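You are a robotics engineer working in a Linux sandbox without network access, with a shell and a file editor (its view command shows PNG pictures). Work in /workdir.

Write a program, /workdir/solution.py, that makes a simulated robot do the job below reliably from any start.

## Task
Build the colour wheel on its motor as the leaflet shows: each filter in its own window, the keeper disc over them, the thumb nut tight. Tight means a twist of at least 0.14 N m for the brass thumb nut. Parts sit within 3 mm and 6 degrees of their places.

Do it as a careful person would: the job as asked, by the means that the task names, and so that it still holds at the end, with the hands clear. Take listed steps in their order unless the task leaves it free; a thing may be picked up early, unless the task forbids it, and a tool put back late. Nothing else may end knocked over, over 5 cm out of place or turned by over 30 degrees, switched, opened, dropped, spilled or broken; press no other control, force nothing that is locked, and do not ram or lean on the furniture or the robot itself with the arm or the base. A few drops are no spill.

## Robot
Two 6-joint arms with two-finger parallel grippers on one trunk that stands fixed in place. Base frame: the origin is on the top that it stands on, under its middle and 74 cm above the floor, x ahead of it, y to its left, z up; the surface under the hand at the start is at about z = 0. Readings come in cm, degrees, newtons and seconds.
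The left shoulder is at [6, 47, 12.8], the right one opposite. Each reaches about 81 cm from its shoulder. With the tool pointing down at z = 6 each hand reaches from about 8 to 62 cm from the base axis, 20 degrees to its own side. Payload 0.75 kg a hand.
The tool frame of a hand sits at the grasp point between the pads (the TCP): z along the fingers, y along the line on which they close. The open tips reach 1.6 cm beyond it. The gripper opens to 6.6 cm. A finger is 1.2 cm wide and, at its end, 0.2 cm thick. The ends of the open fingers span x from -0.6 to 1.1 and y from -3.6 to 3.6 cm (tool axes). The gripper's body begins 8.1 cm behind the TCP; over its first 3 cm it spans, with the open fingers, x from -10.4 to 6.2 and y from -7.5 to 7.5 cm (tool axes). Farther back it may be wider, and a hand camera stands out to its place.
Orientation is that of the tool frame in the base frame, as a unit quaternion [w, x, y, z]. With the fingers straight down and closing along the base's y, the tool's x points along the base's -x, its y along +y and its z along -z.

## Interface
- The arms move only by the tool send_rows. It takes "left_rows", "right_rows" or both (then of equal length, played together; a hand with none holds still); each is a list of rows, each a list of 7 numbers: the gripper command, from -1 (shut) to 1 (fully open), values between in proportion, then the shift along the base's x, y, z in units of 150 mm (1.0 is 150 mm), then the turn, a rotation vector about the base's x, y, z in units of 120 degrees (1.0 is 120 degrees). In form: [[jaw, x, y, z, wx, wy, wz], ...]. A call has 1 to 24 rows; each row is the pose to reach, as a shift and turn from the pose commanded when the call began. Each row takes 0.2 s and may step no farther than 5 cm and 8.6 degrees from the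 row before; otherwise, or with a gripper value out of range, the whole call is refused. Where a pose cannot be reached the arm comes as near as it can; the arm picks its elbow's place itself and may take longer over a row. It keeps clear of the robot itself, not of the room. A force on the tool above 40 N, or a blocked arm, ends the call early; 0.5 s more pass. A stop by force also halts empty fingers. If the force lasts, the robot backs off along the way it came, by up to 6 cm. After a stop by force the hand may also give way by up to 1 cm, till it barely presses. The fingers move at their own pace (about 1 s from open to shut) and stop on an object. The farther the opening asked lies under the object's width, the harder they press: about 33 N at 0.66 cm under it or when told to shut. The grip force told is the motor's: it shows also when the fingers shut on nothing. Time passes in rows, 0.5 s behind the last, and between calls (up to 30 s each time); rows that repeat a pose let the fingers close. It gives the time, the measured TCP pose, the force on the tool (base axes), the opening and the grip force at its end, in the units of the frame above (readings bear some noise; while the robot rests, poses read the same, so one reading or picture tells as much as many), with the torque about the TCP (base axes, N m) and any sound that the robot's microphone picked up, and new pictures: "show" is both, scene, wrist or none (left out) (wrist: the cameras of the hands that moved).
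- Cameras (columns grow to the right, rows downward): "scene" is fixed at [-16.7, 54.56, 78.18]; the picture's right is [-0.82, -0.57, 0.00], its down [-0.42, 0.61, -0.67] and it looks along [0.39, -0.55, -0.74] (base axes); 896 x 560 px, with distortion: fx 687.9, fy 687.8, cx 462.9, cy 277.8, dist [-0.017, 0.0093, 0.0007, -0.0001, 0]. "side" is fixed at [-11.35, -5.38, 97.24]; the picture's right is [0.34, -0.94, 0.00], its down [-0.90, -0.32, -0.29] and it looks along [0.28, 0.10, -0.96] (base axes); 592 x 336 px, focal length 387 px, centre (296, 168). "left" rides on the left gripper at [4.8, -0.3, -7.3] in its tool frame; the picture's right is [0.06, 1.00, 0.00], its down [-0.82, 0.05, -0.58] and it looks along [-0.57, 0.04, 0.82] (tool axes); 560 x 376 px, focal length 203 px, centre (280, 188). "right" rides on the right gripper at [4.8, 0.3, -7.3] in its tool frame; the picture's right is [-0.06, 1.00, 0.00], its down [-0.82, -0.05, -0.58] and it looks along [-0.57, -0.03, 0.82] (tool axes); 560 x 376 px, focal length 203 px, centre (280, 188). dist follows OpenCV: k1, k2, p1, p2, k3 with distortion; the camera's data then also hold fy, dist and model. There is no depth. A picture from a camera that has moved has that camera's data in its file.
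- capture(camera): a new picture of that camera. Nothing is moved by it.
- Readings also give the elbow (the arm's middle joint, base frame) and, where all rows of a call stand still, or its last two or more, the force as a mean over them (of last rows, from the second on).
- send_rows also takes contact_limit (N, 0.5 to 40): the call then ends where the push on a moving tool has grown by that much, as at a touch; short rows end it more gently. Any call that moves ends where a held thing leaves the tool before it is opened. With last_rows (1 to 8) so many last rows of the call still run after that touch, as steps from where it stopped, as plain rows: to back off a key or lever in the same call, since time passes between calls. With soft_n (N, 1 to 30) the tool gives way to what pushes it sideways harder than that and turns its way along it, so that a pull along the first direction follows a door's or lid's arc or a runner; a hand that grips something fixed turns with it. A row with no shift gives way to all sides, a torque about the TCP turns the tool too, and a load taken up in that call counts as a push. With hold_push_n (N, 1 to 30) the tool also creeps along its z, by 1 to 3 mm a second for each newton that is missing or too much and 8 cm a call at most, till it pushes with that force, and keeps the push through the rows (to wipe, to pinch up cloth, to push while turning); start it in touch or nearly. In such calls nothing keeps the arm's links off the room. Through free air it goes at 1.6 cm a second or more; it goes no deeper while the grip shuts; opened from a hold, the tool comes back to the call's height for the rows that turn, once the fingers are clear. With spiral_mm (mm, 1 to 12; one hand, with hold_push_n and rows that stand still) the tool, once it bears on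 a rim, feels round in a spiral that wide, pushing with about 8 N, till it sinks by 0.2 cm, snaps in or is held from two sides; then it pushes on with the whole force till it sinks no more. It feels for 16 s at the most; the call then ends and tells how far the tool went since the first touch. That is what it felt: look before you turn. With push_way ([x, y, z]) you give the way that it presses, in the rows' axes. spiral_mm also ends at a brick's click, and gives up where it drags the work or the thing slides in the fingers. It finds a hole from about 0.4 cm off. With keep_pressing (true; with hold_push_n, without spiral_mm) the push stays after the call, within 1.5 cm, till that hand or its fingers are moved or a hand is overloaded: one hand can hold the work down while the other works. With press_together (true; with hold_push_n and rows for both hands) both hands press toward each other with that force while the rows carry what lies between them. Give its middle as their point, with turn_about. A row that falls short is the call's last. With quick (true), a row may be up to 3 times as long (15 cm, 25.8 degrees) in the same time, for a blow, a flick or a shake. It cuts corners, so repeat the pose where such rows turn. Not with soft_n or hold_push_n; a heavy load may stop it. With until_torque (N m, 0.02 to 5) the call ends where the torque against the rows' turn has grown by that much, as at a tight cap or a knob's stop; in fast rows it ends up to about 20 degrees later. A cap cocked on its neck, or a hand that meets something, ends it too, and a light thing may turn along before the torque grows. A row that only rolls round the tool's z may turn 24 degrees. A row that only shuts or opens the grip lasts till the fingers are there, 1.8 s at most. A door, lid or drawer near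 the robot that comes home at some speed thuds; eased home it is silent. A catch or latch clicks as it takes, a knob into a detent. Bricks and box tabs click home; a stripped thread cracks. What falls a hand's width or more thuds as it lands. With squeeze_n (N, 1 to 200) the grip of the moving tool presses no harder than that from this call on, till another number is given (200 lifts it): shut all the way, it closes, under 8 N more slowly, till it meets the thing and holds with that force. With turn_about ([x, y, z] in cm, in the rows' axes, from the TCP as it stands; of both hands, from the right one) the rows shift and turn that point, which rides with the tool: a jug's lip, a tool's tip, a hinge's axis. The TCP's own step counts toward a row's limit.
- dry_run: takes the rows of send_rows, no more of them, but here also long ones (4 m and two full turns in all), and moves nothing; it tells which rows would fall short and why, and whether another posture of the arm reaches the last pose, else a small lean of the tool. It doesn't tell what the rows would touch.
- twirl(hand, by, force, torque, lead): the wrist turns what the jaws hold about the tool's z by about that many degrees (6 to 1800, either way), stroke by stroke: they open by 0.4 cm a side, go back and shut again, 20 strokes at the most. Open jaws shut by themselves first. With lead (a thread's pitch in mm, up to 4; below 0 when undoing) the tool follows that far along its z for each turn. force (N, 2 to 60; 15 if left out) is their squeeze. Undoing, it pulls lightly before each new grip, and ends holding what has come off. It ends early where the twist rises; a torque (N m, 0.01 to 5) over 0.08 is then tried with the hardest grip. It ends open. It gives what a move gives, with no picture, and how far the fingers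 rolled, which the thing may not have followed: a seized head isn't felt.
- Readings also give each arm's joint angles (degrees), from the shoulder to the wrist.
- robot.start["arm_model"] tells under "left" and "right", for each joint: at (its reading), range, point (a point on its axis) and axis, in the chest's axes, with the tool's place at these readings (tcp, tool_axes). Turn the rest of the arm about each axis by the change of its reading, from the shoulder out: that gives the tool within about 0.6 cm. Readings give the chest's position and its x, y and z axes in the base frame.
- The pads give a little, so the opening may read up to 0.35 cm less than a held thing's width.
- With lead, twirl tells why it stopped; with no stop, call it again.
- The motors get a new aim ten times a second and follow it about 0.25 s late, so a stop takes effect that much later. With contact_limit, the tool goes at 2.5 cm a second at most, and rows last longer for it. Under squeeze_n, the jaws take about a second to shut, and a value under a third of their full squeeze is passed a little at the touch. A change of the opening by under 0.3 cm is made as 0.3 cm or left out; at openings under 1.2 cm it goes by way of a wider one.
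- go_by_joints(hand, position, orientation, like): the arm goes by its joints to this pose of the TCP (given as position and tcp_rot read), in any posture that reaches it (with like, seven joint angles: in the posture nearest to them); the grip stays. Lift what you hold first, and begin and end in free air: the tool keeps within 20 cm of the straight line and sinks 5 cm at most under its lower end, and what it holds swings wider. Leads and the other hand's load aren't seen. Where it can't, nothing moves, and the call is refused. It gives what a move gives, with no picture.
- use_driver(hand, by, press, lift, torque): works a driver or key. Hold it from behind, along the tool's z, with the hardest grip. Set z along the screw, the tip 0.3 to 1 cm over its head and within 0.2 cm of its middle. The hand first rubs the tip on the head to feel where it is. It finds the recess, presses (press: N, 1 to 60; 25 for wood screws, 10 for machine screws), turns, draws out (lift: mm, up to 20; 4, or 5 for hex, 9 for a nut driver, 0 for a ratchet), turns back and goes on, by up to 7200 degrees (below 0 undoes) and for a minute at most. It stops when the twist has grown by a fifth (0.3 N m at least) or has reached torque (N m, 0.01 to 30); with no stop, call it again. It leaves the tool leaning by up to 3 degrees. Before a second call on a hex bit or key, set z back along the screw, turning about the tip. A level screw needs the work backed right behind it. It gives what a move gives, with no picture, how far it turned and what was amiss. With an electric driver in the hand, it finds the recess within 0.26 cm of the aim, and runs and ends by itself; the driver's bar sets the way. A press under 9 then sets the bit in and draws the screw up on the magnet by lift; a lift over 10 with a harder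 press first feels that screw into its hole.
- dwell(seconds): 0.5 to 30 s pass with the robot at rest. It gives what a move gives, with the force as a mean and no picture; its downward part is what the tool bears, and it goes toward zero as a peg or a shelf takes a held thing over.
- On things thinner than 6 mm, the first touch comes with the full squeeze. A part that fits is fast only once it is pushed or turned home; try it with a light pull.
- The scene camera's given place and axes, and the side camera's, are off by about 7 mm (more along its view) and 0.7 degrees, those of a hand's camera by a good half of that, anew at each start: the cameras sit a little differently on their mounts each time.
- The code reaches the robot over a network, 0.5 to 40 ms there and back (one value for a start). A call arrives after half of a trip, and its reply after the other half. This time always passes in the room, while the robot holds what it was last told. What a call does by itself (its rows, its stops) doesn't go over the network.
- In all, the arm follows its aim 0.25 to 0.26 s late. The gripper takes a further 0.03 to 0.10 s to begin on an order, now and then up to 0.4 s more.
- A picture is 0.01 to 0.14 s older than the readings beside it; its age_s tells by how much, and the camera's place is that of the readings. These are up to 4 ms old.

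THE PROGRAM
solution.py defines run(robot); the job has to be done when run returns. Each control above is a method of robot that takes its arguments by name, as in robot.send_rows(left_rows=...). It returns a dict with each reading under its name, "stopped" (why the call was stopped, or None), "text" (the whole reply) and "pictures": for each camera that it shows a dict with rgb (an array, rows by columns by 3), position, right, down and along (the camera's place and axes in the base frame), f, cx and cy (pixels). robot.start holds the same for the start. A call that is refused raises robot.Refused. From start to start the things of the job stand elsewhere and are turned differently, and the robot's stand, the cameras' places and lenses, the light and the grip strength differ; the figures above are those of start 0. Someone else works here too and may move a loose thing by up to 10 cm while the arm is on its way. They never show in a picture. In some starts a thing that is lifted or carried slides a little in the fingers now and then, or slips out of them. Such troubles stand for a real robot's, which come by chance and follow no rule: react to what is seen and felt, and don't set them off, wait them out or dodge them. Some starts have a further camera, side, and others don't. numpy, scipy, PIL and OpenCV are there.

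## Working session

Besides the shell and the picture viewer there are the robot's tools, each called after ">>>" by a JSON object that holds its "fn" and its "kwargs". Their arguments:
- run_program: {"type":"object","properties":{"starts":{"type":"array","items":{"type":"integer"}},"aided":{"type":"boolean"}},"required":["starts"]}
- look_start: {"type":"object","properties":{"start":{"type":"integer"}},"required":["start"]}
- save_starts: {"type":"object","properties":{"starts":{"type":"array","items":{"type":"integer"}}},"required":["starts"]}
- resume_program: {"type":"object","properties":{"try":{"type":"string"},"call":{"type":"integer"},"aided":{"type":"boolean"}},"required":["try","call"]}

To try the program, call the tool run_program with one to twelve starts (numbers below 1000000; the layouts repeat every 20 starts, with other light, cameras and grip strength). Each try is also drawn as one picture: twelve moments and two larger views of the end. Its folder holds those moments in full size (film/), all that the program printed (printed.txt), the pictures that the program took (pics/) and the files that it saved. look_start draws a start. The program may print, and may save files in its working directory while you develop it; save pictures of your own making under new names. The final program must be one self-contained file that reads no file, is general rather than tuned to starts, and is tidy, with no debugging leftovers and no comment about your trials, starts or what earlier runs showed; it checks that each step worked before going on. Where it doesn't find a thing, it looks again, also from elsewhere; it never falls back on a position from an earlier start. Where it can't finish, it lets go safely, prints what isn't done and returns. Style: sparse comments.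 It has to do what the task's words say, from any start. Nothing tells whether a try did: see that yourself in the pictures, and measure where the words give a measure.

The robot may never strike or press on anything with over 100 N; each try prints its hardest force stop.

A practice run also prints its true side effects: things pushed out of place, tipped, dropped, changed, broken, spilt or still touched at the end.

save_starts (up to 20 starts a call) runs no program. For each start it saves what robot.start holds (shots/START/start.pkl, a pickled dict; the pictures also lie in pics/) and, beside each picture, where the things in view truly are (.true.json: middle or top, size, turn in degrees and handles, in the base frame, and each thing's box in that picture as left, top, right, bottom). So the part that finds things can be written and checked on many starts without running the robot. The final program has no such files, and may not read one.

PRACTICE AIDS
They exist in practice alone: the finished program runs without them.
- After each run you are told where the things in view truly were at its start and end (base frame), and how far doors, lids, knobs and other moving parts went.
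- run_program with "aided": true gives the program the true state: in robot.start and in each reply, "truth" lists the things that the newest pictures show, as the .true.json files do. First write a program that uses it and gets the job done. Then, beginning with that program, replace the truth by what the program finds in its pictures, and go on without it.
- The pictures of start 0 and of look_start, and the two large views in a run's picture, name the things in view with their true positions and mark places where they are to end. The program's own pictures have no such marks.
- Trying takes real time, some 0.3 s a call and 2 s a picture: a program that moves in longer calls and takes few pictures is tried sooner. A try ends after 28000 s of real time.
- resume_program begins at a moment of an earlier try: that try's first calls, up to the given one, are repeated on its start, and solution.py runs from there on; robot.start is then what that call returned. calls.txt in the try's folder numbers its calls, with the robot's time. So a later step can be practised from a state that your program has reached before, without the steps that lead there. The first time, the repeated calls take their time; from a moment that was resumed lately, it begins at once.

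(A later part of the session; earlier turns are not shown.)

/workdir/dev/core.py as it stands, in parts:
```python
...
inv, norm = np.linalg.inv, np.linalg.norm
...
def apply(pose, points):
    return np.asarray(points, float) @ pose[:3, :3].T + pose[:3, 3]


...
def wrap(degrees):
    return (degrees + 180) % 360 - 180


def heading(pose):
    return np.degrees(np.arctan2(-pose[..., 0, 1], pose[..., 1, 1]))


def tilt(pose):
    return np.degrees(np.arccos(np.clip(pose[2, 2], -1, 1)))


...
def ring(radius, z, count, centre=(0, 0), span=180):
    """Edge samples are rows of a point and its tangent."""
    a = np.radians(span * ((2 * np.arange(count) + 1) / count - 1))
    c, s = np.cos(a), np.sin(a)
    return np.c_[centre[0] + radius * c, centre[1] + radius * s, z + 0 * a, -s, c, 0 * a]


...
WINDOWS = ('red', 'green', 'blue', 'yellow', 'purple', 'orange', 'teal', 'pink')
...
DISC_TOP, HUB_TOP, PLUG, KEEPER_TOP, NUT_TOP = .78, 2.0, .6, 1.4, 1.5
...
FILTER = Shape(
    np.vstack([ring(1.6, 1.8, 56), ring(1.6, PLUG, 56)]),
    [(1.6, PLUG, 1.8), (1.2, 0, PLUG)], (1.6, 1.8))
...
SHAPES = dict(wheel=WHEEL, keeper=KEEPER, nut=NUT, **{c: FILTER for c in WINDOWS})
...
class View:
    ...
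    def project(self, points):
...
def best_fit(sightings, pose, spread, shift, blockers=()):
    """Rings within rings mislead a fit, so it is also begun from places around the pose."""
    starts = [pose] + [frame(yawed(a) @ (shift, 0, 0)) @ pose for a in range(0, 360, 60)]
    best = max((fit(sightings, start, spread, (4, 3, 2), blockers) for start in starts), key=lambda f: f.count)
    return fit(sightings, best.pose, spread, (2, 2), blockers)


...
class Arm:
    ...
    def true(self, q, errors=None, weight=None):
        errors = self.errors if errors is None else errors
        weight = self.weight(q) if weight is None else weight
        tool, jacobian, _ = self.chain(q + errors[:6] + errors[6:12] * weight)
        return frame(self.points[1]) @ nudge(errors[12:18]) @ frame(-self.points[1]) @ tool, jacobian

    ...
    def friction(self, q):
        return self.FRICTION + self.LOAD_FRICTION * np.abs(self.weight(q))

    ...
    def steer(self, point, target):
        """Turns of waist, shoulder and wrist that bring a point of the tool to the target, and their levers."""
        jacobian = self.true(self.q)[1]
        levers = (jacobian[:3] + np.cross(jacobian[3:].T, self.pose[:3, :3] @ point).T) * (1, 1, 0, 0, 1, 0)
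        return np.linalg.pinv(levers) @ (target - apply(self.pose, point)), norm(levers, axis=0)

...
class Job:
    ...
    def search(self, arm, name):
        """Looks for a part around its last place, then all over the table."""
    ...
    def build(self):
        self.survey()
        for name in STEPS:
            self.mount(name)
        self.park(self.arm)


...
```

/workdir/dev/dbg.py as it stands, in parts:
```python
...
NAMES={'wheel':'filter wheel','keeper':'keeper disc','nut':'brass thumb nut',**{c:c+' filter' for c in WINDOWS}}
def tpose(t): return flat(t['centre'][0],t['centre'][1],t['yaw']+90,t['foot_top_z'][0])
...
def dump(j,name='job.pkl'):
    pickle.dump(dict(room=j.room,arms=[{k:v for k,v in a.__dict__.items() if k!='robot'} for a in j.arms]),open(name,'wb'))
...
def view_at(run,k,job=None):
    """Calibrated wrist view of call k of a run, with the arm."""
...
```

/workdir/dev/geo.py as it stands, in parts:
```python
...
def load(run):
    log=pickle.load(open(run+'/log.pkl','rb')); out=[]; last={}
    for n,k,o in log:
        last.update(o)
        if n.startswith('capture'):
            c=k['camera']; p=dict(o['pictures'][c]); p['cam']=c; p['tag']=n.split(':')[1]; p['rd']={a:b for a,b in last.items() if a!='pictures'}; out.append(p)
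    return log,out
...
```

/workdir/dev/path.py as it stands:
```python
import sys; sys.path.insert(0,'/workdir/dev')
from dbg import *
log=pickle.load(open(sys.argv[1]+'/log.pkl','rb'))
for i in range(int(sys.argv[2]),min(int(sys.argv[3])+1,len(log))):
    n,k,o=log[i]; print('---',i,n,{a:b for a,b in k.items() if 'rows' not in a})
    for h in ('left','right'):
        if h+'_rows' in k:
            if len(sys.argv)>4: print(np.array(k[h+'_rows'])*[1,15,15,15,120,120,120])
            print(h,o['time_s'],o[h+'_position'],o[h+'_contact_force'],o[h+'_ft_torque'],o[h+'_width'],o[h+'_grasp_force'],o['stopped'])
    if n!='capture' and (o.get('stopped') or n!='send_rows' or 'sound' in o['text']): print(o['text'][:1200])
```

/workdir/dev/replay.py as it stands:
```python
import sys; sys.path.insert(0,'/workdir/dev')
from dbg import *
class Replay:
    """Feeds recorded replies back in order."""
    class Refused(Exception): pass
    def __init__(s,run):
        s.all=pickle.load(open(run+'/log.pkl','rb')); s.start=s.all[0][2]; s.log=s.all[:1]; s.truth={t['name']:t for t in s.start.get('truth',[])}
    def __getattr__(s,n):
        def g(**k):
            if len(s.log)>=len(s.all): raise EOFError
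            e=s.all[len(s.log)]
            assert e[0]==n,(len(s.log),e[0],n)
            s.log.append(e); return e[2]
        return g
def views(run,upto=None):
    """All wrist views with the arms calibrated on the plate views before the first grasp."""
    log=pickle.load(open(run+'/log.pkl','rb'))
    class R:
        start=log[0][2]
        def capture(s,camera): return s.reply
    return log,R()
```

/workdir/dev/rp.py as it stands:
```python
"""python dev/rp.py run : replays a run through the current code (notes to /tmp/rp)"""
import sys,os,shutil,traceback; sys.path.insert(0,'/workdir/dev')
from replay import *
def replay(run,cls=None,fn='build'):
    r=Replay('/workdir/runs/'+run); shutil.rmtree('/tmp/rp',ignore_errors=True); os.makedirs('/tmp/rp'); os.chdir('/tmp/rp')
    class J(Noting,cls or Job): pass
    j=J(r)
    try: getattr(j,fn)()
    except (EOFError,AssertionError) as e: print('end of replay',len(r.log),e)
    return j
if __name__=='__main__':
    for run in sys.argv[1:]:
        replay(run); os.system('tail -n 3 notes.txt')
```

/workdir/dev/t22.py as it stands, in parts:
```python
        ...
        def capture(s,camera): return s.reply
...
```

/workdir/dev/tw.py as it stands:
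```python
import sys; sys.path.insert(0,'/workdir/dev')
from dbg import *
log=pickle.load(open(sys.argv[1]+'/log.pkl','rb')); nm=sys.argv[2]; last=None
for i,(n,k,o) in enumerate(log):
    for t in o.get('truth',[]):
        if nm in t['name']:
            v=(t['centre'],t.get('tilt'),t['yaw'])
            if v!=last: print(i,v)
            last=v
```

View /tmp/a.png

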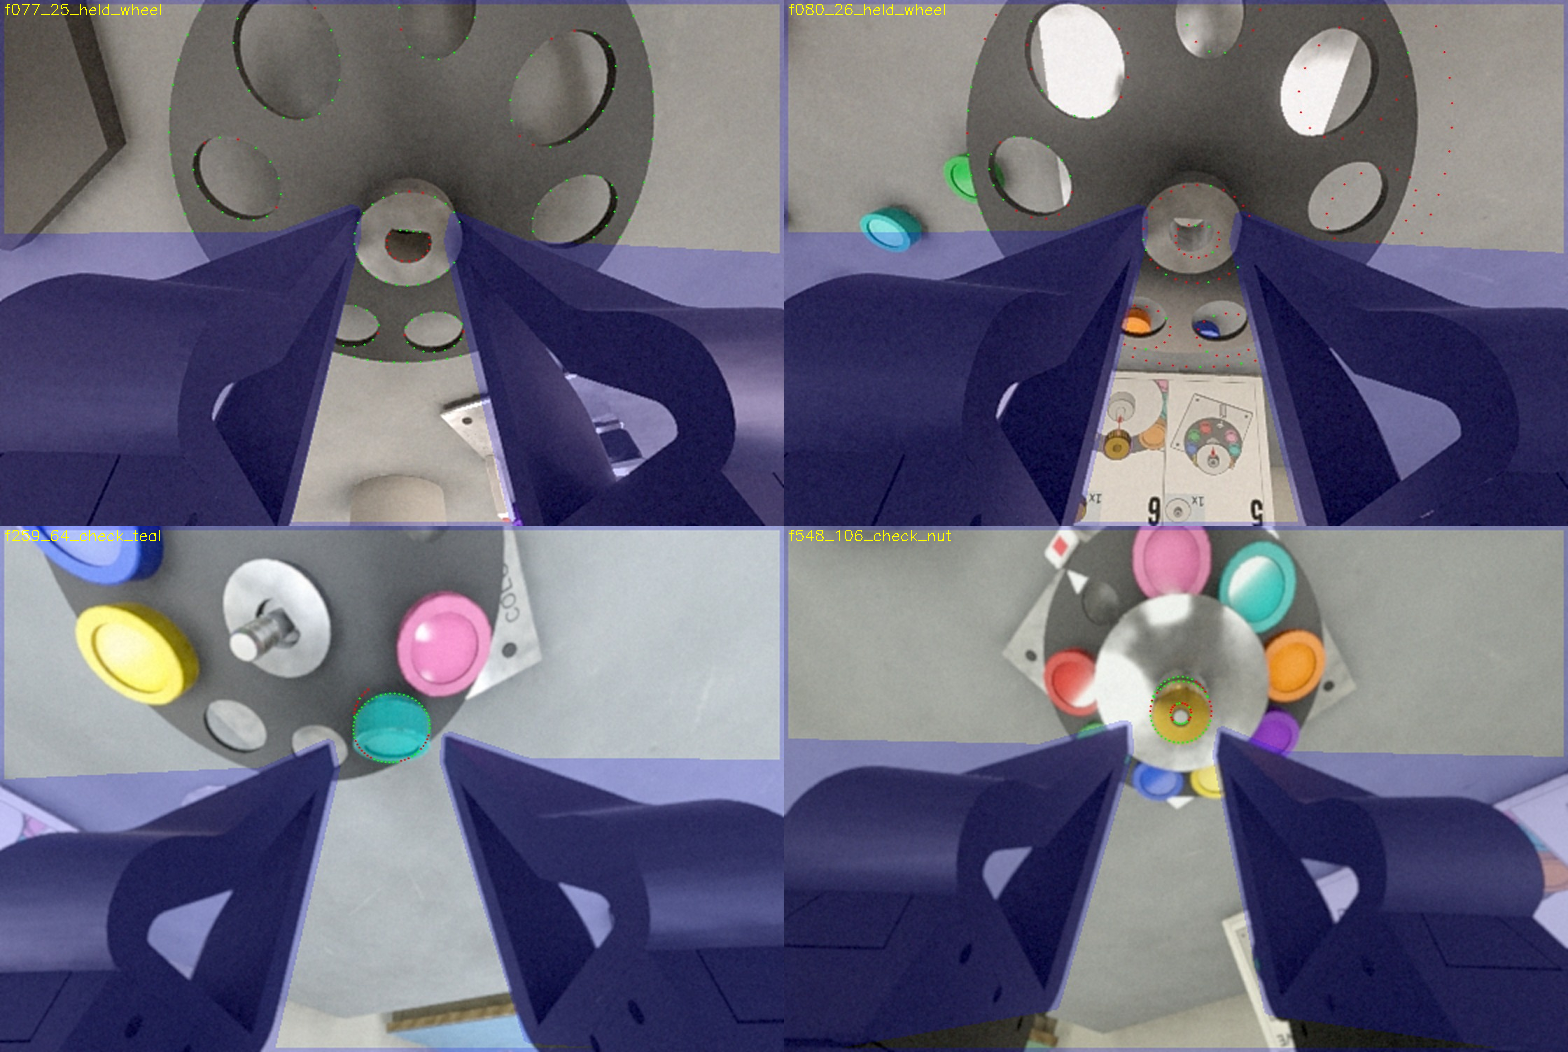

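```bash
cd /workdir; cat > dev/st.py <<'E'
import sys,re,numpy as np
np.set_printoptions(precision=2,suppress=True,linewidth=170)
def vec(l,k): return np.array(re.search(k+r'=?\s?\[([^\]]*)\]',l).group(1).split(),float)
for run in sys.argv[1:]:
    print(run); out=''
    for l in open(run+'/notes.txt'):
        w=l.split()
        if w[1]=='plan': out+='\n  '+w[2][:-1].ljust(7)+re.search(r'lean=(\S+)',l).group(1).rjust(6)+' '+re.search(r'arm=(\S)',l).group(1)
        if w[1]=='held':
            c=vec(l,'change')
            if np.abs(c[:3]).max()>.25 or np.abs(c[3:]).max()>3.5: out+=f' SLID{c}'
        if w[1]=='above:': a=vec(l,'miss')
        if w[1]=='below:': b=vec(l,'miss'); out+=' (%.2f %.2f %.2f)'%tuple(b)
    print(out[1:])
E
python dev/st.py runs/022_start[12347]; python dev/tw.py runs/015_start6 'filter wheel' | tr '\n' ';'
```

```text
runs/022_start1
  wheel    12.0 l (-0.15 -0.05 -1.20) (0.03 0.07 -0.64)
  yellow   12.0 r (-0.09 -0.12 -0.71)
  blue      0.0 r (-0.10 -0.13 -0.59)
  green     0.0 r (-0.07 -0.08 -0.51)
  red      12.0 l (0.02 0.05 -0.90)
  pink      0.0 r (0.00 0.10 -0.40)
  teal      0.0 r (-0.26 -0.10 -0.83)
  orange    0.0 r (-0.09 -0.17 -0.34)
  purple    0.0 r (0.06 -0.23 -0.75)
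  keeper   12.0 l (0.01 -0.05 -0.84)
  nut       0.0 r (0.04 -0.08 -0.58)
runs/022_start2
  wheel     0.0 l (0.02 0.09 -0.62) (-0.06 0.07 -0.34)
  yellow    0.0 r (-0.13 -0.24 -0.70)
  blue      0.0 r (-0.01 -0.09 -0.61)
  green     0.0 r (-0.04 -0.05 -0.54)
  red       0.0 r SLID[ 0.13  0.03 -0.27 -0.64  0.53 -0.01] (-0.02 -0.13 -0.46)
  pink      0.0 r (0.07 0.08 -0.43)
  teal      6.0 r (-0.05 -0.22 -0.39)
  orange    6.0 r (0.00 -0.06 -0.44)
  purple    0.0 r (-0.10 -0.05 -0.28) (0.02 0.03 -0.29) (0.04 -0.04 -0.30) (0.07 0.14 -0.26) (0.21 -0.08 -0.18) (-0.05 -0.12 -0.65)
  keeper    0.0 l (0.02 0.06 -0.64)
runs/022_start3
  wheel     0.0 l (-0.07 0.14 -0.87) (-0.04 0.01 -0.41)
  yellow    0.0 r (-0.04 0.01 -0.59)
  blue      0.0 r (-0.10 -0.13 -0.49)
  green     0.0 r (0.01 -0.17 -0.61)
  red       0.0 r (0.01 -0.08 -0.65)
  pink      0.0 r (-0.11 -0.21 -0.80)
  teal      0.0 l (0.02 0.04 -0.72)
  orange    0.0 r (-0.15 0.06 -0.54)
  purple    0.0 r (0.05 -0.22 -0.64)
  keeper    0.0 l (0.04 0.09 -0.77)
  nut       0.0 r (-0.04 -0.04 0.03) (-0.02 0.13 -0.64)
runs/022_start4
  wheel     0.0 l (-0.02 0.10 -0.66) (-0.08 0.06 -0.65)
  yellow  -12.0 r (-0.05 -0.19 -0.54)
  blue      0.0 r (-0.06 -0.15 -0.58)
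  green     0.0 r (-0.01 -0.01 -0.67)
  red       0.0 r (0.04 -0.21 -0.69)
  pink      6.0 r (-0.14 -0.15 -0.69)
  teal     12.0 r (-0.17 -0.06 -0.67)
  orange   18.0 r (0.00 0.09 -0.48)
  purple   12.0 r (0.04 0.10 -0.22) (0.00 -0.06 -0.23) (-0.05 -0.00 -0.36)
  keeper    0.0 l (-0.03 0.03 -0.55)
  nut       0.0 r
  nut       0.0 l (0.08 -0.11 -0.66)
runs/022_start7
  wheel     0.0 l (-0.00 0.03 -0.55) (0.01 0.05 -0.42)
  yellow   12.0 l (0.07 0.18 -0.41)
  blue      0.0 r (0.09 0.05 -0.69)
  green     0.0 r (-0.00 -0.08 -0.64)
  red       0.0 r (-0.05 -0.12 -0.57)
  pink      0.0 r (-0.10 -0.11 -0.50)
  teal      6.0 r (-0.21 -0.06 -0.71)
  orange    6.0 r (0.02 -0.05 -0.72)
  purple    0.0 r (0.02 -0.10 -0.51)
  keeper    0.0 l (-0.04 0.05 -0.67)
  nut       0.0 r (0.27 -0.12 -0.01) (-0.00 -0.12 -0.63)
0 ([26.8, 27.8, 1.0], 0, -98.0);75 ([26.7, 27.8, 1.0], 0, -98.0);76 ([26.6, 27.9, 3.3], 0, -98.0);78 ([30.9, 5.1, 11.2], 0, -90.0);80 ([31.0, 5.1, 10.7], 0, -90.0);81 ([30.8, 5.0, 10.6], 0, -90.0);82 ([30.9, 4.9, 10.5], 0, -90.0);83 ([31.0, 5.1, 10.6], 0, -90.0);84 ([31.0, 4.9, 10.7], 0, -90.0);85 ([30.8, 4.8, 10.7], 0, -90.0);86 ([30.9, 5.1, 10.7], 0, -90.0);88 ([30.9, 5.0, 9.1], 0, -90.0);89 ([31.0, 5.0, 7.0], 0, -90.0);90 ([31.1, 5.1, 6.9], 0, -90.0);91 ([31.0, 5.0, 6.8], 0, -90.0);92 ([31.0, 5.1, 6.9], 0, -90.0);93 ([31.1, 5.0, 6.9], 0, -90.0);94 ([31.1, 5.0, 7.1], 0, -90.0);95 ([31.0, 5.0, 5.6], 0, -90.0);114 ([31.0, 5.0, 5.6], 2, -90.0);115 ([31.0, 5.0, 5.7], 3, -90.0);116 ([31.0, 5.0, 5.6], 0, -89.0);129 ([31.0, 5.0, 5.6], 1, -88.0);130 ([31.0, 5.0, 5.6], 0, -88.0);137 ([31.0, 5.0, 5.7], 4, -89.0);138 ([31.0, 5.0, 5.7], 6, -91.0);139 ([31.0, 5.0, 5.6], 0, -91.0);157 ([31.0, 5.0, 5.7], 4, -91.0);158 ([31.0, 5.0, 5.7], 3, -93.0);159 ([31.0, 5.0, 5.6], 0, -92.0);173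 ([31.0, 5.0, 5.7], 6, -92.0);174 ([31.0, 5.0, 5.8], 8, -91.0);175 ([31.0, 5.0, 5.8], 7, -91.0);190 ([31.0, 5.0, 5.8], 7, -92.0);191 ([31.0, 5.0, 5.6], 0, -91.0);219 ([31.0, 5.0, 5.6], 2, -91.0);220 ([31.0, 5.0, 5.6], 2, -92.0);221 ([31.0, 5.0, 5.6], 0, -92.0);243 ([31.0, 5.0, 5.6], 2, -93.0);244 ([31.0, 5.0, 5.6], 0, -93.0);245 ([31.0, 5.0, 5.6], 0, -91.0);264 ([31.0, 5.0, 5.6], 2, -92.0);265 ([31.0, 5.0, 5.7], 4, -91.0);266 ([31.0, 5.0, 5.6], 0, -91.0);
```

```bash
cd /workdir; cat > dev/t26.py <<'E'
import sys,os; sys.path.insert(0,'/workdir/dev')
from rp import *
o=Arm.sink
def sink(s,point,target):
    q=s.q.copy(); sl=s.slack.copy(); p=apply(s.pose,point); turns,lev=s.steer(point,target); J=s.true(q)[1]
    o(s,point,target)
    u=(p-s.shoulder)*(1,1,0); u/=norm(u); v=np.cross((0,0,1),u)
    f=lambda a:np.array([a@u,a@v,a[2]])
    print(s.name[0],'slack/fr',sl/s.friction(q),'dq',np.degrees(s.q-q),'want',np.degrees(turns[1]).round(2),'before',f(p-target),'after',f(apply(s.pose,point)-target))
Arm.sink=sink
class K(Job):
    def note(s,*a,**k): pass
    def recover(s,name):
        r=s.robot; r.dwell(seconds=1); r.capture(camera='scene'); r.capture(camera=s.arm.name)
        try: Job.recover(s,name)
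        except Trouble as e: s.lost=True
    def attempt(s,name):
        if getattr(s,'lost',0):
            s.lost=False; return True
        if name=='nut': raise EOFError
        return Job.attempt(s,name)
t=time.process_time(); replay(sys.argv[1],K); print(time.process_time()-t)
E
python dev/t26.py 022_start3 & python dev/t26.py 022_start4 > /tmp/o4; wait; cat /tmp/o4
```

```text
l slack/fr [-0.42 -0.79 -0.79  1.07  1.2  -0.9 ] dq [-0.02  1.29 -0.03  0.02  0.22  0.01] want 1.25 before [0.06 0.02 0.96] after [-0.1   0.02 -0.01]
l slack/fr [-1.2  -1.04  0.14  0.59  1.17 -0.78] dq [-0.06  1.77 -0.17  0.24  0.11 -0.18] want 1.66 before [ 0.09 -0.    1.28] after [-0.08 -0.05 -0.  ]
r slack/fr [ 0.8   0.92 -0.06 -0.31  1.2   0.71] dq [-0.01  0.63  0.05 -0.    0.14  0.02] want 0.76 before [-0.03 -0.03  0.72] after [-0.19 -0.02  0.11]
r slack/fr [ 0.78 -1.12  1.16 -1.2  -0.02  1.2 ] dq [ 0.06  0.93  0.19 -0.12 -0.1   0.03] want 1.12 before [ 0.03 -0.    0.99] after [-0.16  0.    0.07]
blue: the blue does not sit in its place
r slack/fr [-1.2   0.68  0.39 -0.26 -0.89 -0.76] dq [-0.07  0.96 -0.22  0.01 -0.03 -0.09] want 0.81 before [-0.01  0.06  0.69] after [-0.01  0.01 -0.02]
r slack/fr [-0.97  0.42  0.45 -0.8   1.2   0.38] dq [-0.12  0.8  -0.05 -0.06  0.38 -0.06] want 0.72 before [0.04 0.04 0.63] after [-0.19 -0.08 -0.04]
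red: the red does not sit in its place
r slack/fr [-1.18  0.75 -0.5   0.51  1.2  -0.79] dq [ 0.03  1.22 -0.1   0.13  0.4  -0.03] want 1.15 before [0.1  0.03 1.13] after [-0.18  0.11 -0.04]
r slack/fr [ 0.54  1.03  0.88 -0.34  0.21 -0.21] dq [ 0.19  0.88  0.35 -0.17 -0.22  0.14] want 1.05 before [0.09 0.02 1.07] after [-0.1   0.15 -0.02]
r slack/fr [-1.02  1.01 -0.94  0.63 -0.28 -0.52] dq [-0.08  1.02 -0.25  0.19 -0.14 -0.05] want 1.05 before [0.07 0.03 1.08] after [0.09 0.02 0.17]
r slack/fr [ 1.2   0.97 -0.88 -1.04  1.2  -1.14] dq [ 0.06  0.61  0.12 -0.06 -0.48 -0.18] want 1.09 before [ 0.05 -0.04  1.09] after [0.11 0.   0.43]
r slack/fr [-1.06  0.68  0.35  0.13  0.47 -1.1 ] dq [-0.14  0.13  0.17  0.29 -0.21 -0.18] want 0.64 before [-0.05  0.01  0.63] after [-0.05 -0.02  0.42]
r slack/fr [ 0.97 -1.    0.88 -1.15 -0.88  0.43] dq [ 0.11  0.64  0.42 -0.22 -0.46  0.21] want 1.15 before [0.07 0.01 1.16] after [-0.02  0.04  0.29]
l slack/fr [ 1.2  -0.86  0.4  -0.25  0.37  0.23] dq [ 0.08  1.08  0.13 -0.08 -0.25 -0.03] want 1.3 before [0.   0.02 1.  ] after [-0.04 -0.02  0.1 ]
end of replay 396 
43.502565767Traceback (most recent call last):
  File "/workdir/dev/t26.py", line 22, in <module>
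    t=time.process_time(); replay(sys.argv[1],K); print(time.process_time()-t)
                           ~~~~~~^^^^^^^^^^^^^^^
  File "/workdir/dev/rp.py", line 5, in replay
    r=Replay('/workdir/runs/'+run); shutil.rmtree('/tmp/rp',ignore_errors=True); os.makedirs('/tmp/rp'); os.chdir('/tmp/rp')
                                                                                 ~~~~~~~~~~~^^^^^^^^^^^
  File "<frozen os>", line 228, in makedirs
FileExistsError: [Errno 17] File exists: '/tmp/rp'
```

```bash
cd /workdir; grep -E "locate (teal|green|pink|nut|keeper)" runs/022_start4/notes.txt | cut -c1-110; cat > dev/t27.py <<'E'
import sys; sys.path.insert(0,'/workdir/dev')
from dbg import *
run='022_start4'; ims=[]
for l in open(f'/workdir/runs/{run}/notes.txt'):
    w=l.split()
    if w[1]=='locate' and w[2][:-1] in ('teal','green','pink','nut'):
        k=int(w[0][1:-1]); name=w[2][:-1]
        v,arm,j,tr=view_at(run,k); f=best_fit([(v,SHAPES[name])],tr(name),(.3,.3,.2,.5,.5,3),.35)
        c=v.project(apply(f.pose,(0,0,1.2))).astype(int)
        im=cv2.resize(v.rgb[:,:,::-1],None,fx=5,fy=5,interpolation=cv2.INTER_CUBIC)
        for r,z in ((1.6,1.8),(1.1,1.8),(1.6,.6),(1.2,0)) if name!='nut' else ((1.27,1.5),(.43,1.5),(1.3,.33),(1,0)):
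            for u in v.project(apply(f.pose,ring(r,z,16)[:,:3])): cv2.circle(im,tuple(np.int32((u+.5)*5)),1,(0,0,0),-1)
        ims.append(im[c[1]*5-190:c[1]*5+190,c[0]*5-190:c[0]*5+190])
cv2.imwrite('/tmp/a.png',np.vstack([np.hstack(ims[:4]),np.hstack(ims[4:8])]))
E
python dev/t27.py
```

```text
[179] locate green: share 0.99 n 79 at [ 20.34 -22.18  -0.07] yaw 0.0 tilt 0.0 score=0.95 TRUE [ 20.26 -22.15 
[181] locate green: share 0.86 n 69 at [ 20.34 -22.22  -0.  ] yaw 0.0 tilt 0.3 score=0.95 TRUE [ 20.26 -22.15 
[272] locate pink: share 0.93 n 74 at [ 27.71 -17.2    0.05] yaw 0.0 tilt 0.2 score=0.95 TRUE [ 27.68 -17.2   
[274] locate pink: share 0.93 n 74 at [ 27.69 -17.23   0.05] yaw -0.0 tilt 0.3 score=0.95 TRUE [ 27.68 -17.2  
[296] locate teal: share 0.98 n 79 at [  4.02 -27.58  -0.03] yaw 0.0 tilt 0.3 score=0.95 TRUE [  4.03 -27.46  
[298] locate teal: share 0.94 n 76 at [  4.02 -27.62   0.01] yaw 0.0 tilt 0.6 score=0.53 TRUE [  4.03 -27.46  
[376] locate keeper: share 0.79 n 85 at [39.21 12.31  0.08] yaw -0.0 tilt 0.1 score=0.65 TRUE [39.35 12.24  0.
[378] locate keeper: share 0.69 n 66 at [39.2  12.31  0.07] yaw -0.0 tilt 0.6 score=0.52 TRUE [39.35 12.24  0.
[400] locate nut: share 0.81 n 68 at [ 46.67 -18.35   0.03] yaw -0.0 tilt 0.2 score=0.84 TRUE [ 46.58 -18.4   
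[402] locate nut: share 0.80 n 67 at [ 46.65 -18.38   0.03] yaw -0.0 tilt 0.3 score=0.84 TRUE [ 46.58 -18.4   
[417] locate nut: share 0.65 n 55 at [15.71 -7.83 -0.14] yaw 0.0 tilt 0.4 score=0.84 TRUE [15.64 -7.73  0.  ] 
[419] locate nut: share 0.79 n 66 at [15.71 -7.95 -0.25] yaw -0.0 tilt 0.5 score=0.66 TRUE [15.64 -7.73  0.  ]
```

View /tmp/a.png

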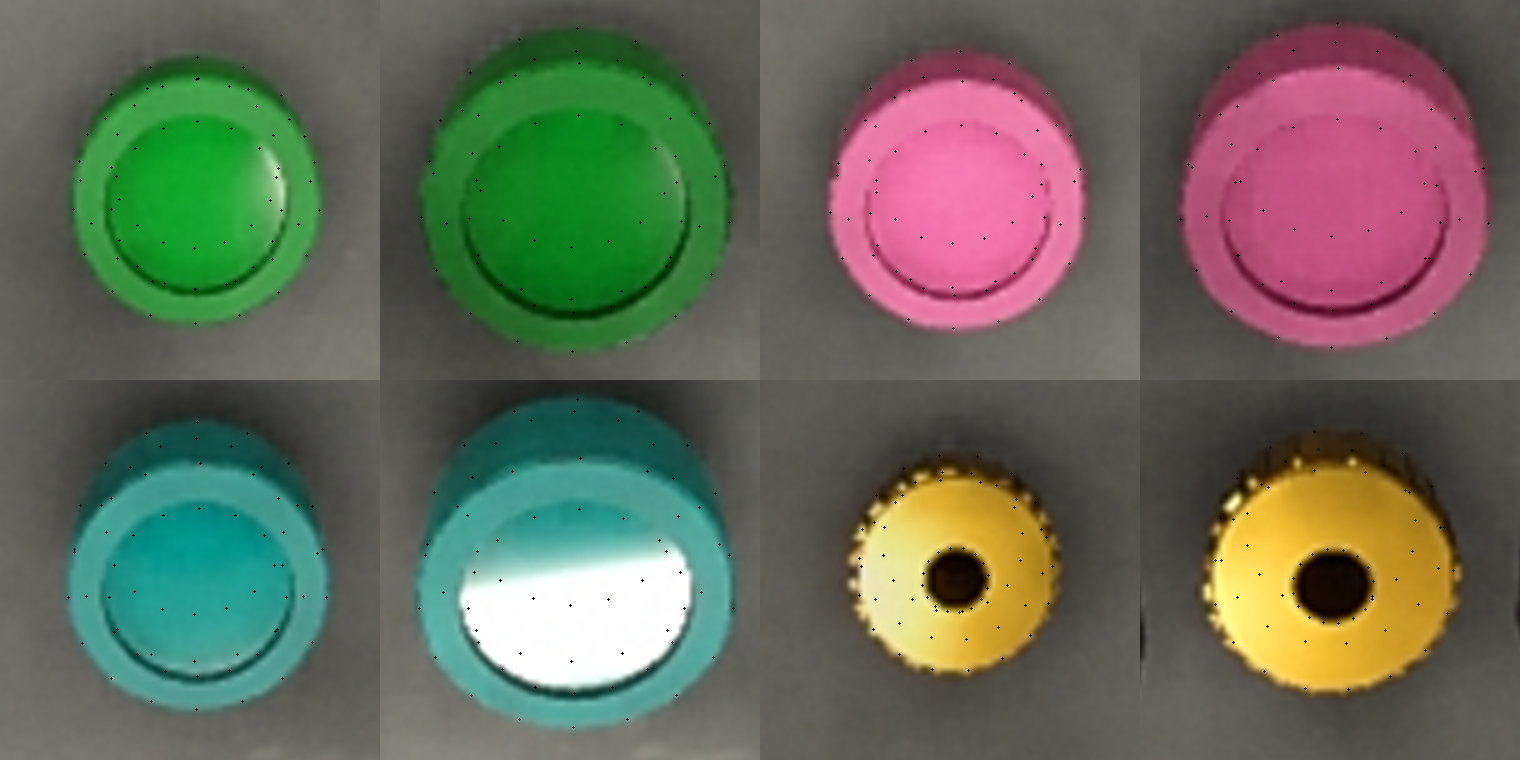

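```bash
cd /workdir; cat > dev/mv.py <<'E'
import sys; sys.path.insert(0,'/workdir/dev')
from dbg import *
for run in sys.argv[1:]:
    try: log=pickle.load(open(run+'/log.pkl','rb'))
    except Exception as e: continue
    last={}; out=[]
    for i,(n,k,o) in enumerate(log):
        for t in o.get('truth',[]):
            c=np.array(t['centre']); nm=t['name']
            if nm in last:
                j,p,y=last[nm]
                if norm(c-p)>1.0 and abs(c[2]-p[2])<.2 and c[2]<1.1 or (nm in('motor plate','colour wheel leaflet') and norm(c-p)>.25): out.append(f'{nm} {j}->{i} {p[:2]}->{c[:2]} yaw {y}->{t["yaw"]}')
            last[nm]=(i,c,t['yaw'])
    print(run,len(log),out)
E
python dev/mv.py runs/022* runs/015* runs/014* runs/013*; python - <<'E'
import pickle,numpy as np
s=pickle.load(open('/workdir/shots/0/start.pkl','rb'))
m=s['arm_model']['right']
for k in m: print(k,np.round(m[k],2).tolist())
E
```

```text
runs/022_start0 115 []
runs/022_start1 499 []
runs/022_start2 408 []
runs/022_start3 567 []
runs/022_start4 583 []
runs/022_start7 525 []
runs/015_start1 124 []
runs/015_start6 320 []
runs/014_start1 13 []
runs/014_start2 13 []
runs/014_start4 13 []
runs/014_start6 13 []
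at [38.64, -1.55, 0.0, 93.74, -0.06, 88.65, 38.36]
range [[-175.0, 175.0], [-104.0, 70.0], [0.0, 0.0], [2.0, 178.0], [-175.0, 175.0], [-105.0, 126.0], [-175.0, 175.0]]
point [[6.0, -47.0, -4.8], [6.0, -47.0, 0.0], [6.0, -47.0, 0.0], [10.02, -43.79, 30.15], [25.63, -31.31, 29.39], [33.43, -25.07, 29.01], [33.32, -25.17, 18.53]]
axis [[0.0, 0.0, 1.0], [-0.62, 0.78, 0.0], [0.0, 0.0, 0.0], [-0.62, 0.78, 0.0], [0.78, 0.62, -0.04], [-0.62, 0.78, -0.0], [-0.01, -0.01, -1.0]]Traceback (most recent call last):
  File "<stdin>", line 4, in <module>
    return _wrapfunc(a, 'round', decimals=decimals, out=out)
    return _wrapit(obj, method, *args, **kwds)
    result = getattr(arr, method)(*args, **kwds)
numpy._core._exceptions._UFuncOutputCastingError: Cannot cast ufunc 'multiply' output from dtype('float64') to dtype('bool') with casting rule 'same_kind'
```

```bash
cd /workdir; python dev/mv.py runs/012* runs/010* runs/011* runs/009* runs/008* runs/004* runs/006*; ls runs/012_start2 runs/010_start7 runs/013_start22 | head -60; cat runs/012_start2/printed.txt | tail -n 20 | cut -c1-200; cat runs/012_start2/calls.txt | tail -n 12 | cut -c1-200
```

```text
runs/012_start2 78 ['yellow filter 75->76 [ 36.9 -17.1]->[ 29.  -17.4] yaw -85.0->-66.0']
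runs/012_start7 58 ['filter wheel 55->56 [13.8 28. ]->[13.1 20.7] yaw -63.0->-67.0']
runs/010_start0 73 []
runs/010_start33 73 []
runs/010_start7 73 []
runs/011_start0 68 []
runs/009_start0 109 []
runs/008_start0 57 []
runs/004_start0 215 []
runs/004_start7 215 []
runs/010_start7:
calls.txt
film
film.png
log.pkl
pics
printed.txt
sag.pkl
solution.py

runs/012_start2:
calls.txt
f004_1_fingers.jpg
f008_2_plate.jpg
f010_3_plate.jpg
f012_4_plate.jpg
f015_5_plate.jpg
f017_6_plate.jpg
f019_7_plate.jpg
f022_8_plate.jpg
f025_9_plate.jpg
f027_10_plate.jpg
f031_11_fingers.jpg
f035_12_plate.jpg
f037_13_plate.jpg
f039_14_plate.jpg
f042_15_plate.jpg
f044_16_plate.jpg
f046_17_plate.jpg
f048_18_plate.jpg
f051_19_plate.jpg
f053_20_plate.jpg
f055_21_locate_wheel.jpg
f057_22_locate_wheel.jpg
f059_23_locate_wheel.jpg
f064_24_held_wheel.jpg
f066_25_held_wheel.jpg
f077_26_locate_yellow.jpg
f077_27_locate_yellow.jpg
film
film.png
log.pkl
notes.txt
pics
printed.txt
solution.py

runs/013_start22:
calls.txt
f009_1_fingers.jpg
f011_2_plate.jpg
f013_3_plate.jpg
f015_4_plate.jpg
f017_5_plate.jpg
f019_6_plate.jpg
f021_7_plate.jpg
f023_8_plate.jpg
f026_9_plate.jpg
f028_10_plate.jpg
f040_11_fingers.jpg
9.552237894192105e-05 330.0 0
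-0.25805531762578227
0.046134719590686046
yellow right 2.1600000144815934 45.0 0
TROUBLE the yellow is not where it was
66 106.3 s capture
67 107.3 s send_rows
68 108.1 s send_rows
69 109.8 s send_rows
70 111.4 s send_rows
71 113.5 s send_rows
72 115.1 s send_rows
73 116.7 s send_rows
74 119.6 s send_rows
75 122.0 s send_rows
76 125.3 s send_rows
77 125.4 s capture
```

```bash
cd /workdir
cp -r dev/src dev/src022; cp dev/core.py dev/core022.py
cat > dev/t28.py <<'E'
import sys,os; sys.path.insert(0,'/workdir/dev')
from replay import *
import copy
D=[]
class K(Job):
    def tr(s,n):
        T=s.robot.truth; t=T[NAMES[n]]
        if 'motor plate' not in T: return None
        return apply(s.room.plate@inv(tpose(T['motor plate'])),t['centre']),t.get('tilt'),t['yaw']+90+heading(s.room.plate@inv(tpose(T['motor plate'])))
    def rec(s,kind,name,view,**k):
        v=copy.copy(view); del v.soft; v.__dict__.pop('hsv',None)
        D.append(dict(kind=kind,name=name,view=v,k=len(s.robot.log)-1,parts=dict(s.room.parts),plate=s.room.plate,true=s.tr(name),wheel=s.tr('wheel'),tool=s.arm.pose,**k))
    def in_hand(s,arm,name,held):
        o=arm.look
        def look(): v=o(); s.rec('held',name,v,held=held); return v
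        arm.look=look
        try: return Job.in_hand(s,arm,name,held)
        finally: del arm.look
    def seated(s,view,name): s.rec('seated',name,view); return Job.seated(s,view,name)
    def recover(s,name):
        r=s.robot; r.dwell(seconds=1); r.capture(camera='scene'); r.capture(camera=s.arm.name)
        try: Job.recover(s,name)
        except Trouble as e: s.lost=True
    def attempt(s,name):
        if getattr(s,'lost',0):
            s.lost=False
            if name in WINDOWS: return True
            raise EOFError
        return Job.attempt(s,name)
for run in sys.argv[1:]:
    D.clear(); j=K(Replay('/workdir/runs/'+run))
    try: j.build()
    except (EOFError,AssertionError) as e: print('end',run,len(j.robot.log),e)
    pickle.dump(D,open(f'/workdir/runs/{run}/set.pkl','wb')); print(run,len(D))
E
(python dev/t28.py 022_start0 022_start1 022_start2 022_start3 > /tmp/o1 2>&1 &  python dev/t28.py 022_start4 022_start7 >/tmp/o2 2>&1; wait); cat /tmp/o1 /tmp/o2; df -h /workdir | tail -n 1
```

```text
wheel: the wheel is not in the hand as expected
end 022_start0 115 
022_start0 2
blue: the blue does not sit in its place
green: the green does not sit in its place
022_start1 34
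green: the green does not sit in its place
keeper: the keeper does not sit in its place
end 022_start2 408 
022_start2 36
green: the green does not sit in its place
red: the red does not sit in its place
purple: the purple does not sit in its place
022_start3 35
blue: the blue does not sit in its place
red: the red does not sit in its place
nut: the nut does not sit in its place
end 022_start4 583 
022_start4 38
blue: the blue does not sit in its place
green: the green does not sit in its place
022_start7 35
/dev/vda        252G  3.6G   78G   5% /
```

```bash
cd /workdir; ls runs/022_start*/set.pkl; cat > dev/t29.py <<'E'
import sys,os; sys.path.insert(0,'/workdir/dev')
from dbg import *
def sets(runs='012347'):
    for r in runs:
        for d in pickle.load(open(f'/workdir/runs/022_start{r}/set.pkl','rb')):
            v=d['view']; v.soft=cv2.GaussianBlur(16*np.sqrt(v.rgb.astype(np.float32)+4),(0,0),.7); d['run']=r; yield d
if __name__=='__main__':
    base=np.vstack([ring(1.6,1.8,56),ring(1.6,PLUG,56)])
    V={'old':(base,(.3,.3,.12,1,1,3))}
    for r,z in ((1.2,1.8),(1.17,1.8),(1.2,1.7),(1.14,1.8)): V[f'{r},{z}']=(np.vstack([base,ring(r,z,32)]),(.3,.3,.12,1,1,3))
    V['tight']=(np.vstack([base,ring(1.17,1.8,32)]),(.3,.3,.04,.7,.7,3))
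    V['loose']=(np.vstack([base,ring(1.17,1.8,32)]),(.3,.3,.4,4,4,3))
    R={k:[] for k in V}
    for d in sets('1247'):
        if d['kind']!='held' or d['name'] not in WINDOWS or d['true'] is None or d['true'][0][2]<5: continue
        for k,(e,sp) in V.items():
            f=best_fit([(d['view'],FILTER._replace(edges=e))],d['tool']@d['held'],sp,.2)
            err=d['tool'][:3,:3].T@(apply(f.pose,(0,0,.9))-d['true'][0])
            R[k].append([*err,tilt(f.pose),f.share,f.count])
    for k in R: a=np.array(R[k]); print(k.ljust(9),len(a),'mean',a.mean(0),'sd',a.std(0),'min share',a[:,4].min().round(2))
E
python dev/t29.py
```

```text
runs/022_start0/set.pkl
runs/022_start1/set.pkl
runs/022_start2/set.pkl
runs/022_start3/set.pkl
runs/022_start4/set.pkl
runs/022_start7/set.pkl/workdir/dev/t29.py:20: RuntimeWarning: Mean of empty slice.
  for k in R: a=np.array(R[k]); print(k.ljust(9),len(a),'mean',a.mean(0),'sd',a.std(0),'min share',a[:,4].min().round(2))
numpy/_core/_methods.py:144: RuntimeWarning: invalid value encountered in scalar divide
  ret = ret.dtype.type(ret / rcount)
numpy/_core/_methods.py:222: RuntimeWarning: Degrees of freedom <= 0 for slice
  ret = _var(a, axis=axis, dtype=dtype, out=out, ddof=ddof,
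numpy/_core/_methods.py:180: RuntimeWarning: invalid value encountered in divide
  arrmean = um.true_divide(arrmean, div, out=arrmean,
numpy/_core/_methods.py:214: RuntimeWarning: invalid value encountered in scalar divide
  ret = ret.dtype.type(ret / rcount)
Traceback (most recent call last):
  File "/workdir/dev/t29.py", line 20, in <module>
    for k in R: a=np.array(R[k]); print(k.ljust(9),len(a),'mean',a.mean(0),'sd',a.std(0),'min share',a[:,4].min().round(2))
                                                                                                     ~^^^^^
IndexError: too many indices for array: array is 1-dimensional, but 2 were indexed
```

```bash
cd /workdir; cat dev/replay.py; python - <<'E'
import sys; sys.path.insert(0,'/workdir/dev')
from t29 import *
for i,d in enumerate(sets('1')):
    if i<8: print(d['kind'],d['name'],d['k'],d['true'],d['wheel'])
E
```

```text
import sys; sys.path.insert(0,'/workdir/dev')
from dbg import *
class Replay:
    """Feeds recorded replies back in order."""
    class Refused(Exception): pass
    def __init__(s,run):
        s.all=pickle.load(open(run+'/log.pkl','rb')); s.start=s.all[0][2]; s.log=s.all[:1]; s.truth={t['name']:t for t in s.start.get('truth',[])}
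    def __getattr__(s,n):
        def g(**k):
            if len(s.log)>=len(s.all): raise EOFError
            e=s.all[len(s.log)]
            assert e[0]==n,(len(s.log),e[0],n)
            s.log.append(e); return e[2]
        return g
def views(run,upto=None):
    """All wrist views with the arms calibrated on the plate views before the first grasp."""
    log=pickle.load(open(run+'/log.pkl','rb'))
    class R:
        start=log[0][2]
        def capture(s,camera): return s.reply
    return log,R()
held wheel 78 (array([22.87, 17.64,  1.  ]), 0, np.float64(19.264675935243726)) (array([22.87, 17.64,  1.  ]), 0, np.float64(19.264675935243726))
held wheel 80 (array([22.87, 17.64,  1.  ]), 0, np.float64(19.264675935243726)) (array([22.87, 17.64,  1.  ]), 0, np.float64(19.264675935243726))
held wheel 84 (array([22.87, 17.64,  1.  ]), 0, np.float64(19.264675935243726)) (array([22.87, 17.64,  1.  ]), 0, np.float64(19.264675935243726))
seated wheel 95 (array([22.87, 17.64,  1.  ]), 0, np.float64(19.264675935243726)) (array([22.87, 17.64,  1.  ]), 0, np.float64(19.264675935243726))
held yellow 104 (array([49.09, -7.44,  0.9 ]), 0, np.float64(-12.735324064756275)) (array([22.87, 17.64,  1.  ]), 0, np.float64(19.264675935243726))
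held yellow 106 (array([49.09, -7.44,  0.9 ]), 0, np.float64(-12.735324064756275)) (array([22.87, 17.64,  1.  ]), 0, np.float64(19.264675935243726))
seated yellow 113 (array([49.09, -7.44,  0.9 ]), 0, np.float64(-12.735324064756275)) (array([22.87, 17.64,  1.  ]), 0, np.float64(19.264675935243726))
held blue 123 (array([ 45.92, -13.56,   0.9 ]), 0, np.float64(144.26467593524373)) (array([22.87, 17.64,  1.  ]), 0, np.float64(19.264675935243726))
```

```bash
cd /workdir; sed -i "s/            s.log.append(e); return e\[2\]/            s.log.append(e); s.truth.update({t['name']:t for t in e[2].get('truth',[])}); return e[2]/" dev/replay.py
python - <<'E'
import sys; sys.path.insert(0,'/workdir/dev')
from dbg import *
for r in '012347':
    run=f'/workdir/runs/022_start{r}'; log=pickle.load(open(run+'/log.pkl','rb')); D=pickle.load(open(run+'/set.pkl','rb'))
    for d in D:
        T={t['name']:t for e in log[:d['k']+1] for t in e[2].get('truth',[])}
        if 'motor plate' not in T: d['true']=None; continue
        B=d['plate']@inv(tpose(T['motor plate']))
        f=lambda t:(apply(B,t['centre']),t.get('tilt'),wrap(t['yaw']+90+heading(B)))
        d['true']=f(T[NAMES[d['name']]]); d['wheel']=f(T['filter wheel'])
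    pickle.dump(D,open(run+'/set.pkl','wb'))
E
sed -i "s/sets('1247')/sets()/" dev/t29.py; python dev/t29.py
```

```text
old       47 mean [ 0.03  0.01 -0.05  0.89  0.82 63.21] sd [0.07 0.05 0.05 0.54 0.07 5.34] min share 0.65
1.2,1.8   47 mean [ 0.03  0.01 -0.06  1.41  0.77 84.77] sd [0.06 0.05 0.05 0.89 0.05 5.92] min share 0.66
1.17,1.8  47 mean [ 0.04  0.01 -0.08  1.2   0.78 85.53] sd [0.07 0.05 0.06 0.72 0.06 7.19] min share 0.61
1.2,1.7   47 mean [ 0.03  0.01 -0.05  0.89  0.82 63.21] sd [0.07 0.05 0.05 0.54 0.07 5.34] min share 0.65
1.14,1.8  47 mean [ 0.03  0.01 -0.07  0.89  0.71 77.94] sd [0.07 0.05 0.06 0.61 0.05 5.22] min share 0.59
tight     47 mean [ 0.02  0.01 -0.05  0.78  0.76 83.64] sd [0.06 0.05 0.06 0.45 0.08 8.87] min share 0.54
loose     47 mean [ 0.04  0.01 -0.09  1.59  0.78 85.  ] sd [0.06 0.05 0.05 0.92 0.07 7.25] min share 0.63
```

```bash
cd /workdir; python dev/path.py runs/012_start2 73 77 | cut -c1-150; python dev/path.py runs/012_start7 53 57 | cut -c1-150; grep -E "plan (yellow|wheel)|locate (yellow|wheel)" runs/022_start2/notes.txt | cut -c1-120; python dev/path.py runs/022_start2 99 104 | cut -c1-150; python dev/path.py runs/022_start7 69 73 | cut -c1-150; for r in 012_start2 022_start2 012_start7 022_start7; do python - <<E
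import pickle
s=pickle.load(open('/workdir/runs/$r/log.pkl','rb'))[0][2]; print('$r',s['left_position'],s['pictures']['scene']['position'])
E
done
```

```text
--- 73 send_rows {}
left 116.7 [26.64, 0.15, 10.3] [-0.1, -1.8, -4.9] [-0.26, -0.07, 0.02] 4.0 0.1 None
--- 74 send_rows {}
left 119.6 [25.99, 23.2, 15.88] [3.8, -6.1, -0.6] [-0.27, -0.15, 0.01] 4.0 0.2 None
--- 75 send_rows {}
left 122.0 [25.15, 41.42, 19.85] [5.2, -2.2, 1.8] [0.02, -0.33, -0.01] 4.0 0.0 None
--- 76 send_rows {}
right 125.3 [37.09, -16.08, 6.93] [-6.0, -6.5, -0.7] [0.09, -0.06, -0.02] 6.6 0.1 None
--- 77 capture {'camera': 'right'}
--- 53 capture {'camera': 'left'}
--- 54 send_rows {}
left 93.0 [13.42, 27.98, 16.58] [2.5, -6.2, 1.7] [-0.19, -0.2, -0.04] 6.6 0.1 None
--- 55 capture {'camera': 'left'}
--- 56 send_rows {}
left 95.8 [13.67, 27.62, 7.32] [0.8, 0.4, 5.2] [0.16, 0.14, 0.05] 6.6 0.0 None
--- 57 capture {'camera': 'left'}
[69] plan wheel: cost=0.0 yaw=330.0 lean=0.0 arm=left target=[26.62  2.14  4.6 ]
[71] locate wheel: share 0.91 n 196 at [30.36 30.33  0.12] yaw 50.0 tilt 0.2 score=0.61 TRUE [30.48 30.25  0.  ] 50
[73] locate wheel: share 0.89 n 165 at [30.35 30.33  0.08] yaw 50.0 tilt 0.1 score=0.53 TRUE [30.48 30.25  0.  ] 50
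[99] plan yellow: cost=2.16 yaw=45.0 lean=0.0 arm=right target=[31.82  0.08  4.78]
[102] locate yellow: share 0.84 n 66 at [ 37.06 -15.38   0.09] yaw 0.0 tilt 0.7 score=0.95 TRUE [ 37.05 -15.25   0.  ] 3
[104] locate yellow: share 0.93 n 74 at [ 37.04 -15.36   0.07] yaw -0.0 tilt 0.5 score=0.95 TRUE [ 37.05 -15.25   0.  ] 
--- 99 capture {'camera': 'left'}
--- 100 send_rows {}
left 187.6 [24.43, 41.95, 19.75] [5.6, -2.8, 1.4] [-0.03, -0.26, 0.03] 4.04 0.1 None
--- 101 send_rows {}
right 190.9 [36.9, -16.3, 6.78] [-4.6, -6.5, 0.7] [-0.11, 0.14, 0.01] 6.6 0.0 None
--- 102 capture {'camera': 'right'}
--- 103 send_rows {}
right 192.4 [36.91, -16.25, 3.96] [0.9, 1.0, 3.5] [-0.14, 0.26, 0.0] 4.5 0.2 None
--- 104 capture {'camera': 'right'}
--- 69 capture {'camera': 'left'}
--- 70 send_rows {}
left 150.4 [13.49, 27.51, 7.1] [0.2, -0.9, 4.2] [0.15, 0.19, 0.03] 6.6 0.0 None
--- 71 capture {'camera': 'left'}
--- 72 send_rows {}
left 151.8 [13.81, 27.53, 4.22] [-0.6, -1.6, 4.3] [0.24, 0.04, -0.06] 4.59 0.1 None
--- 73 capture {'camera': 'left'}
012_start2 [35.17, 2.78, 21.36] [-39.18 -59.04  71.67]
022_start2 [35.17, 2.78, 21.36] [-39.18 -59.04  71.67]
012_start7 [28.85, 0.52, 21.61] [-34.76 -51.04  67.74]
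022_start7 [28.85, 0.52, 21.61] [-34.76 -51.04  67.74]
```

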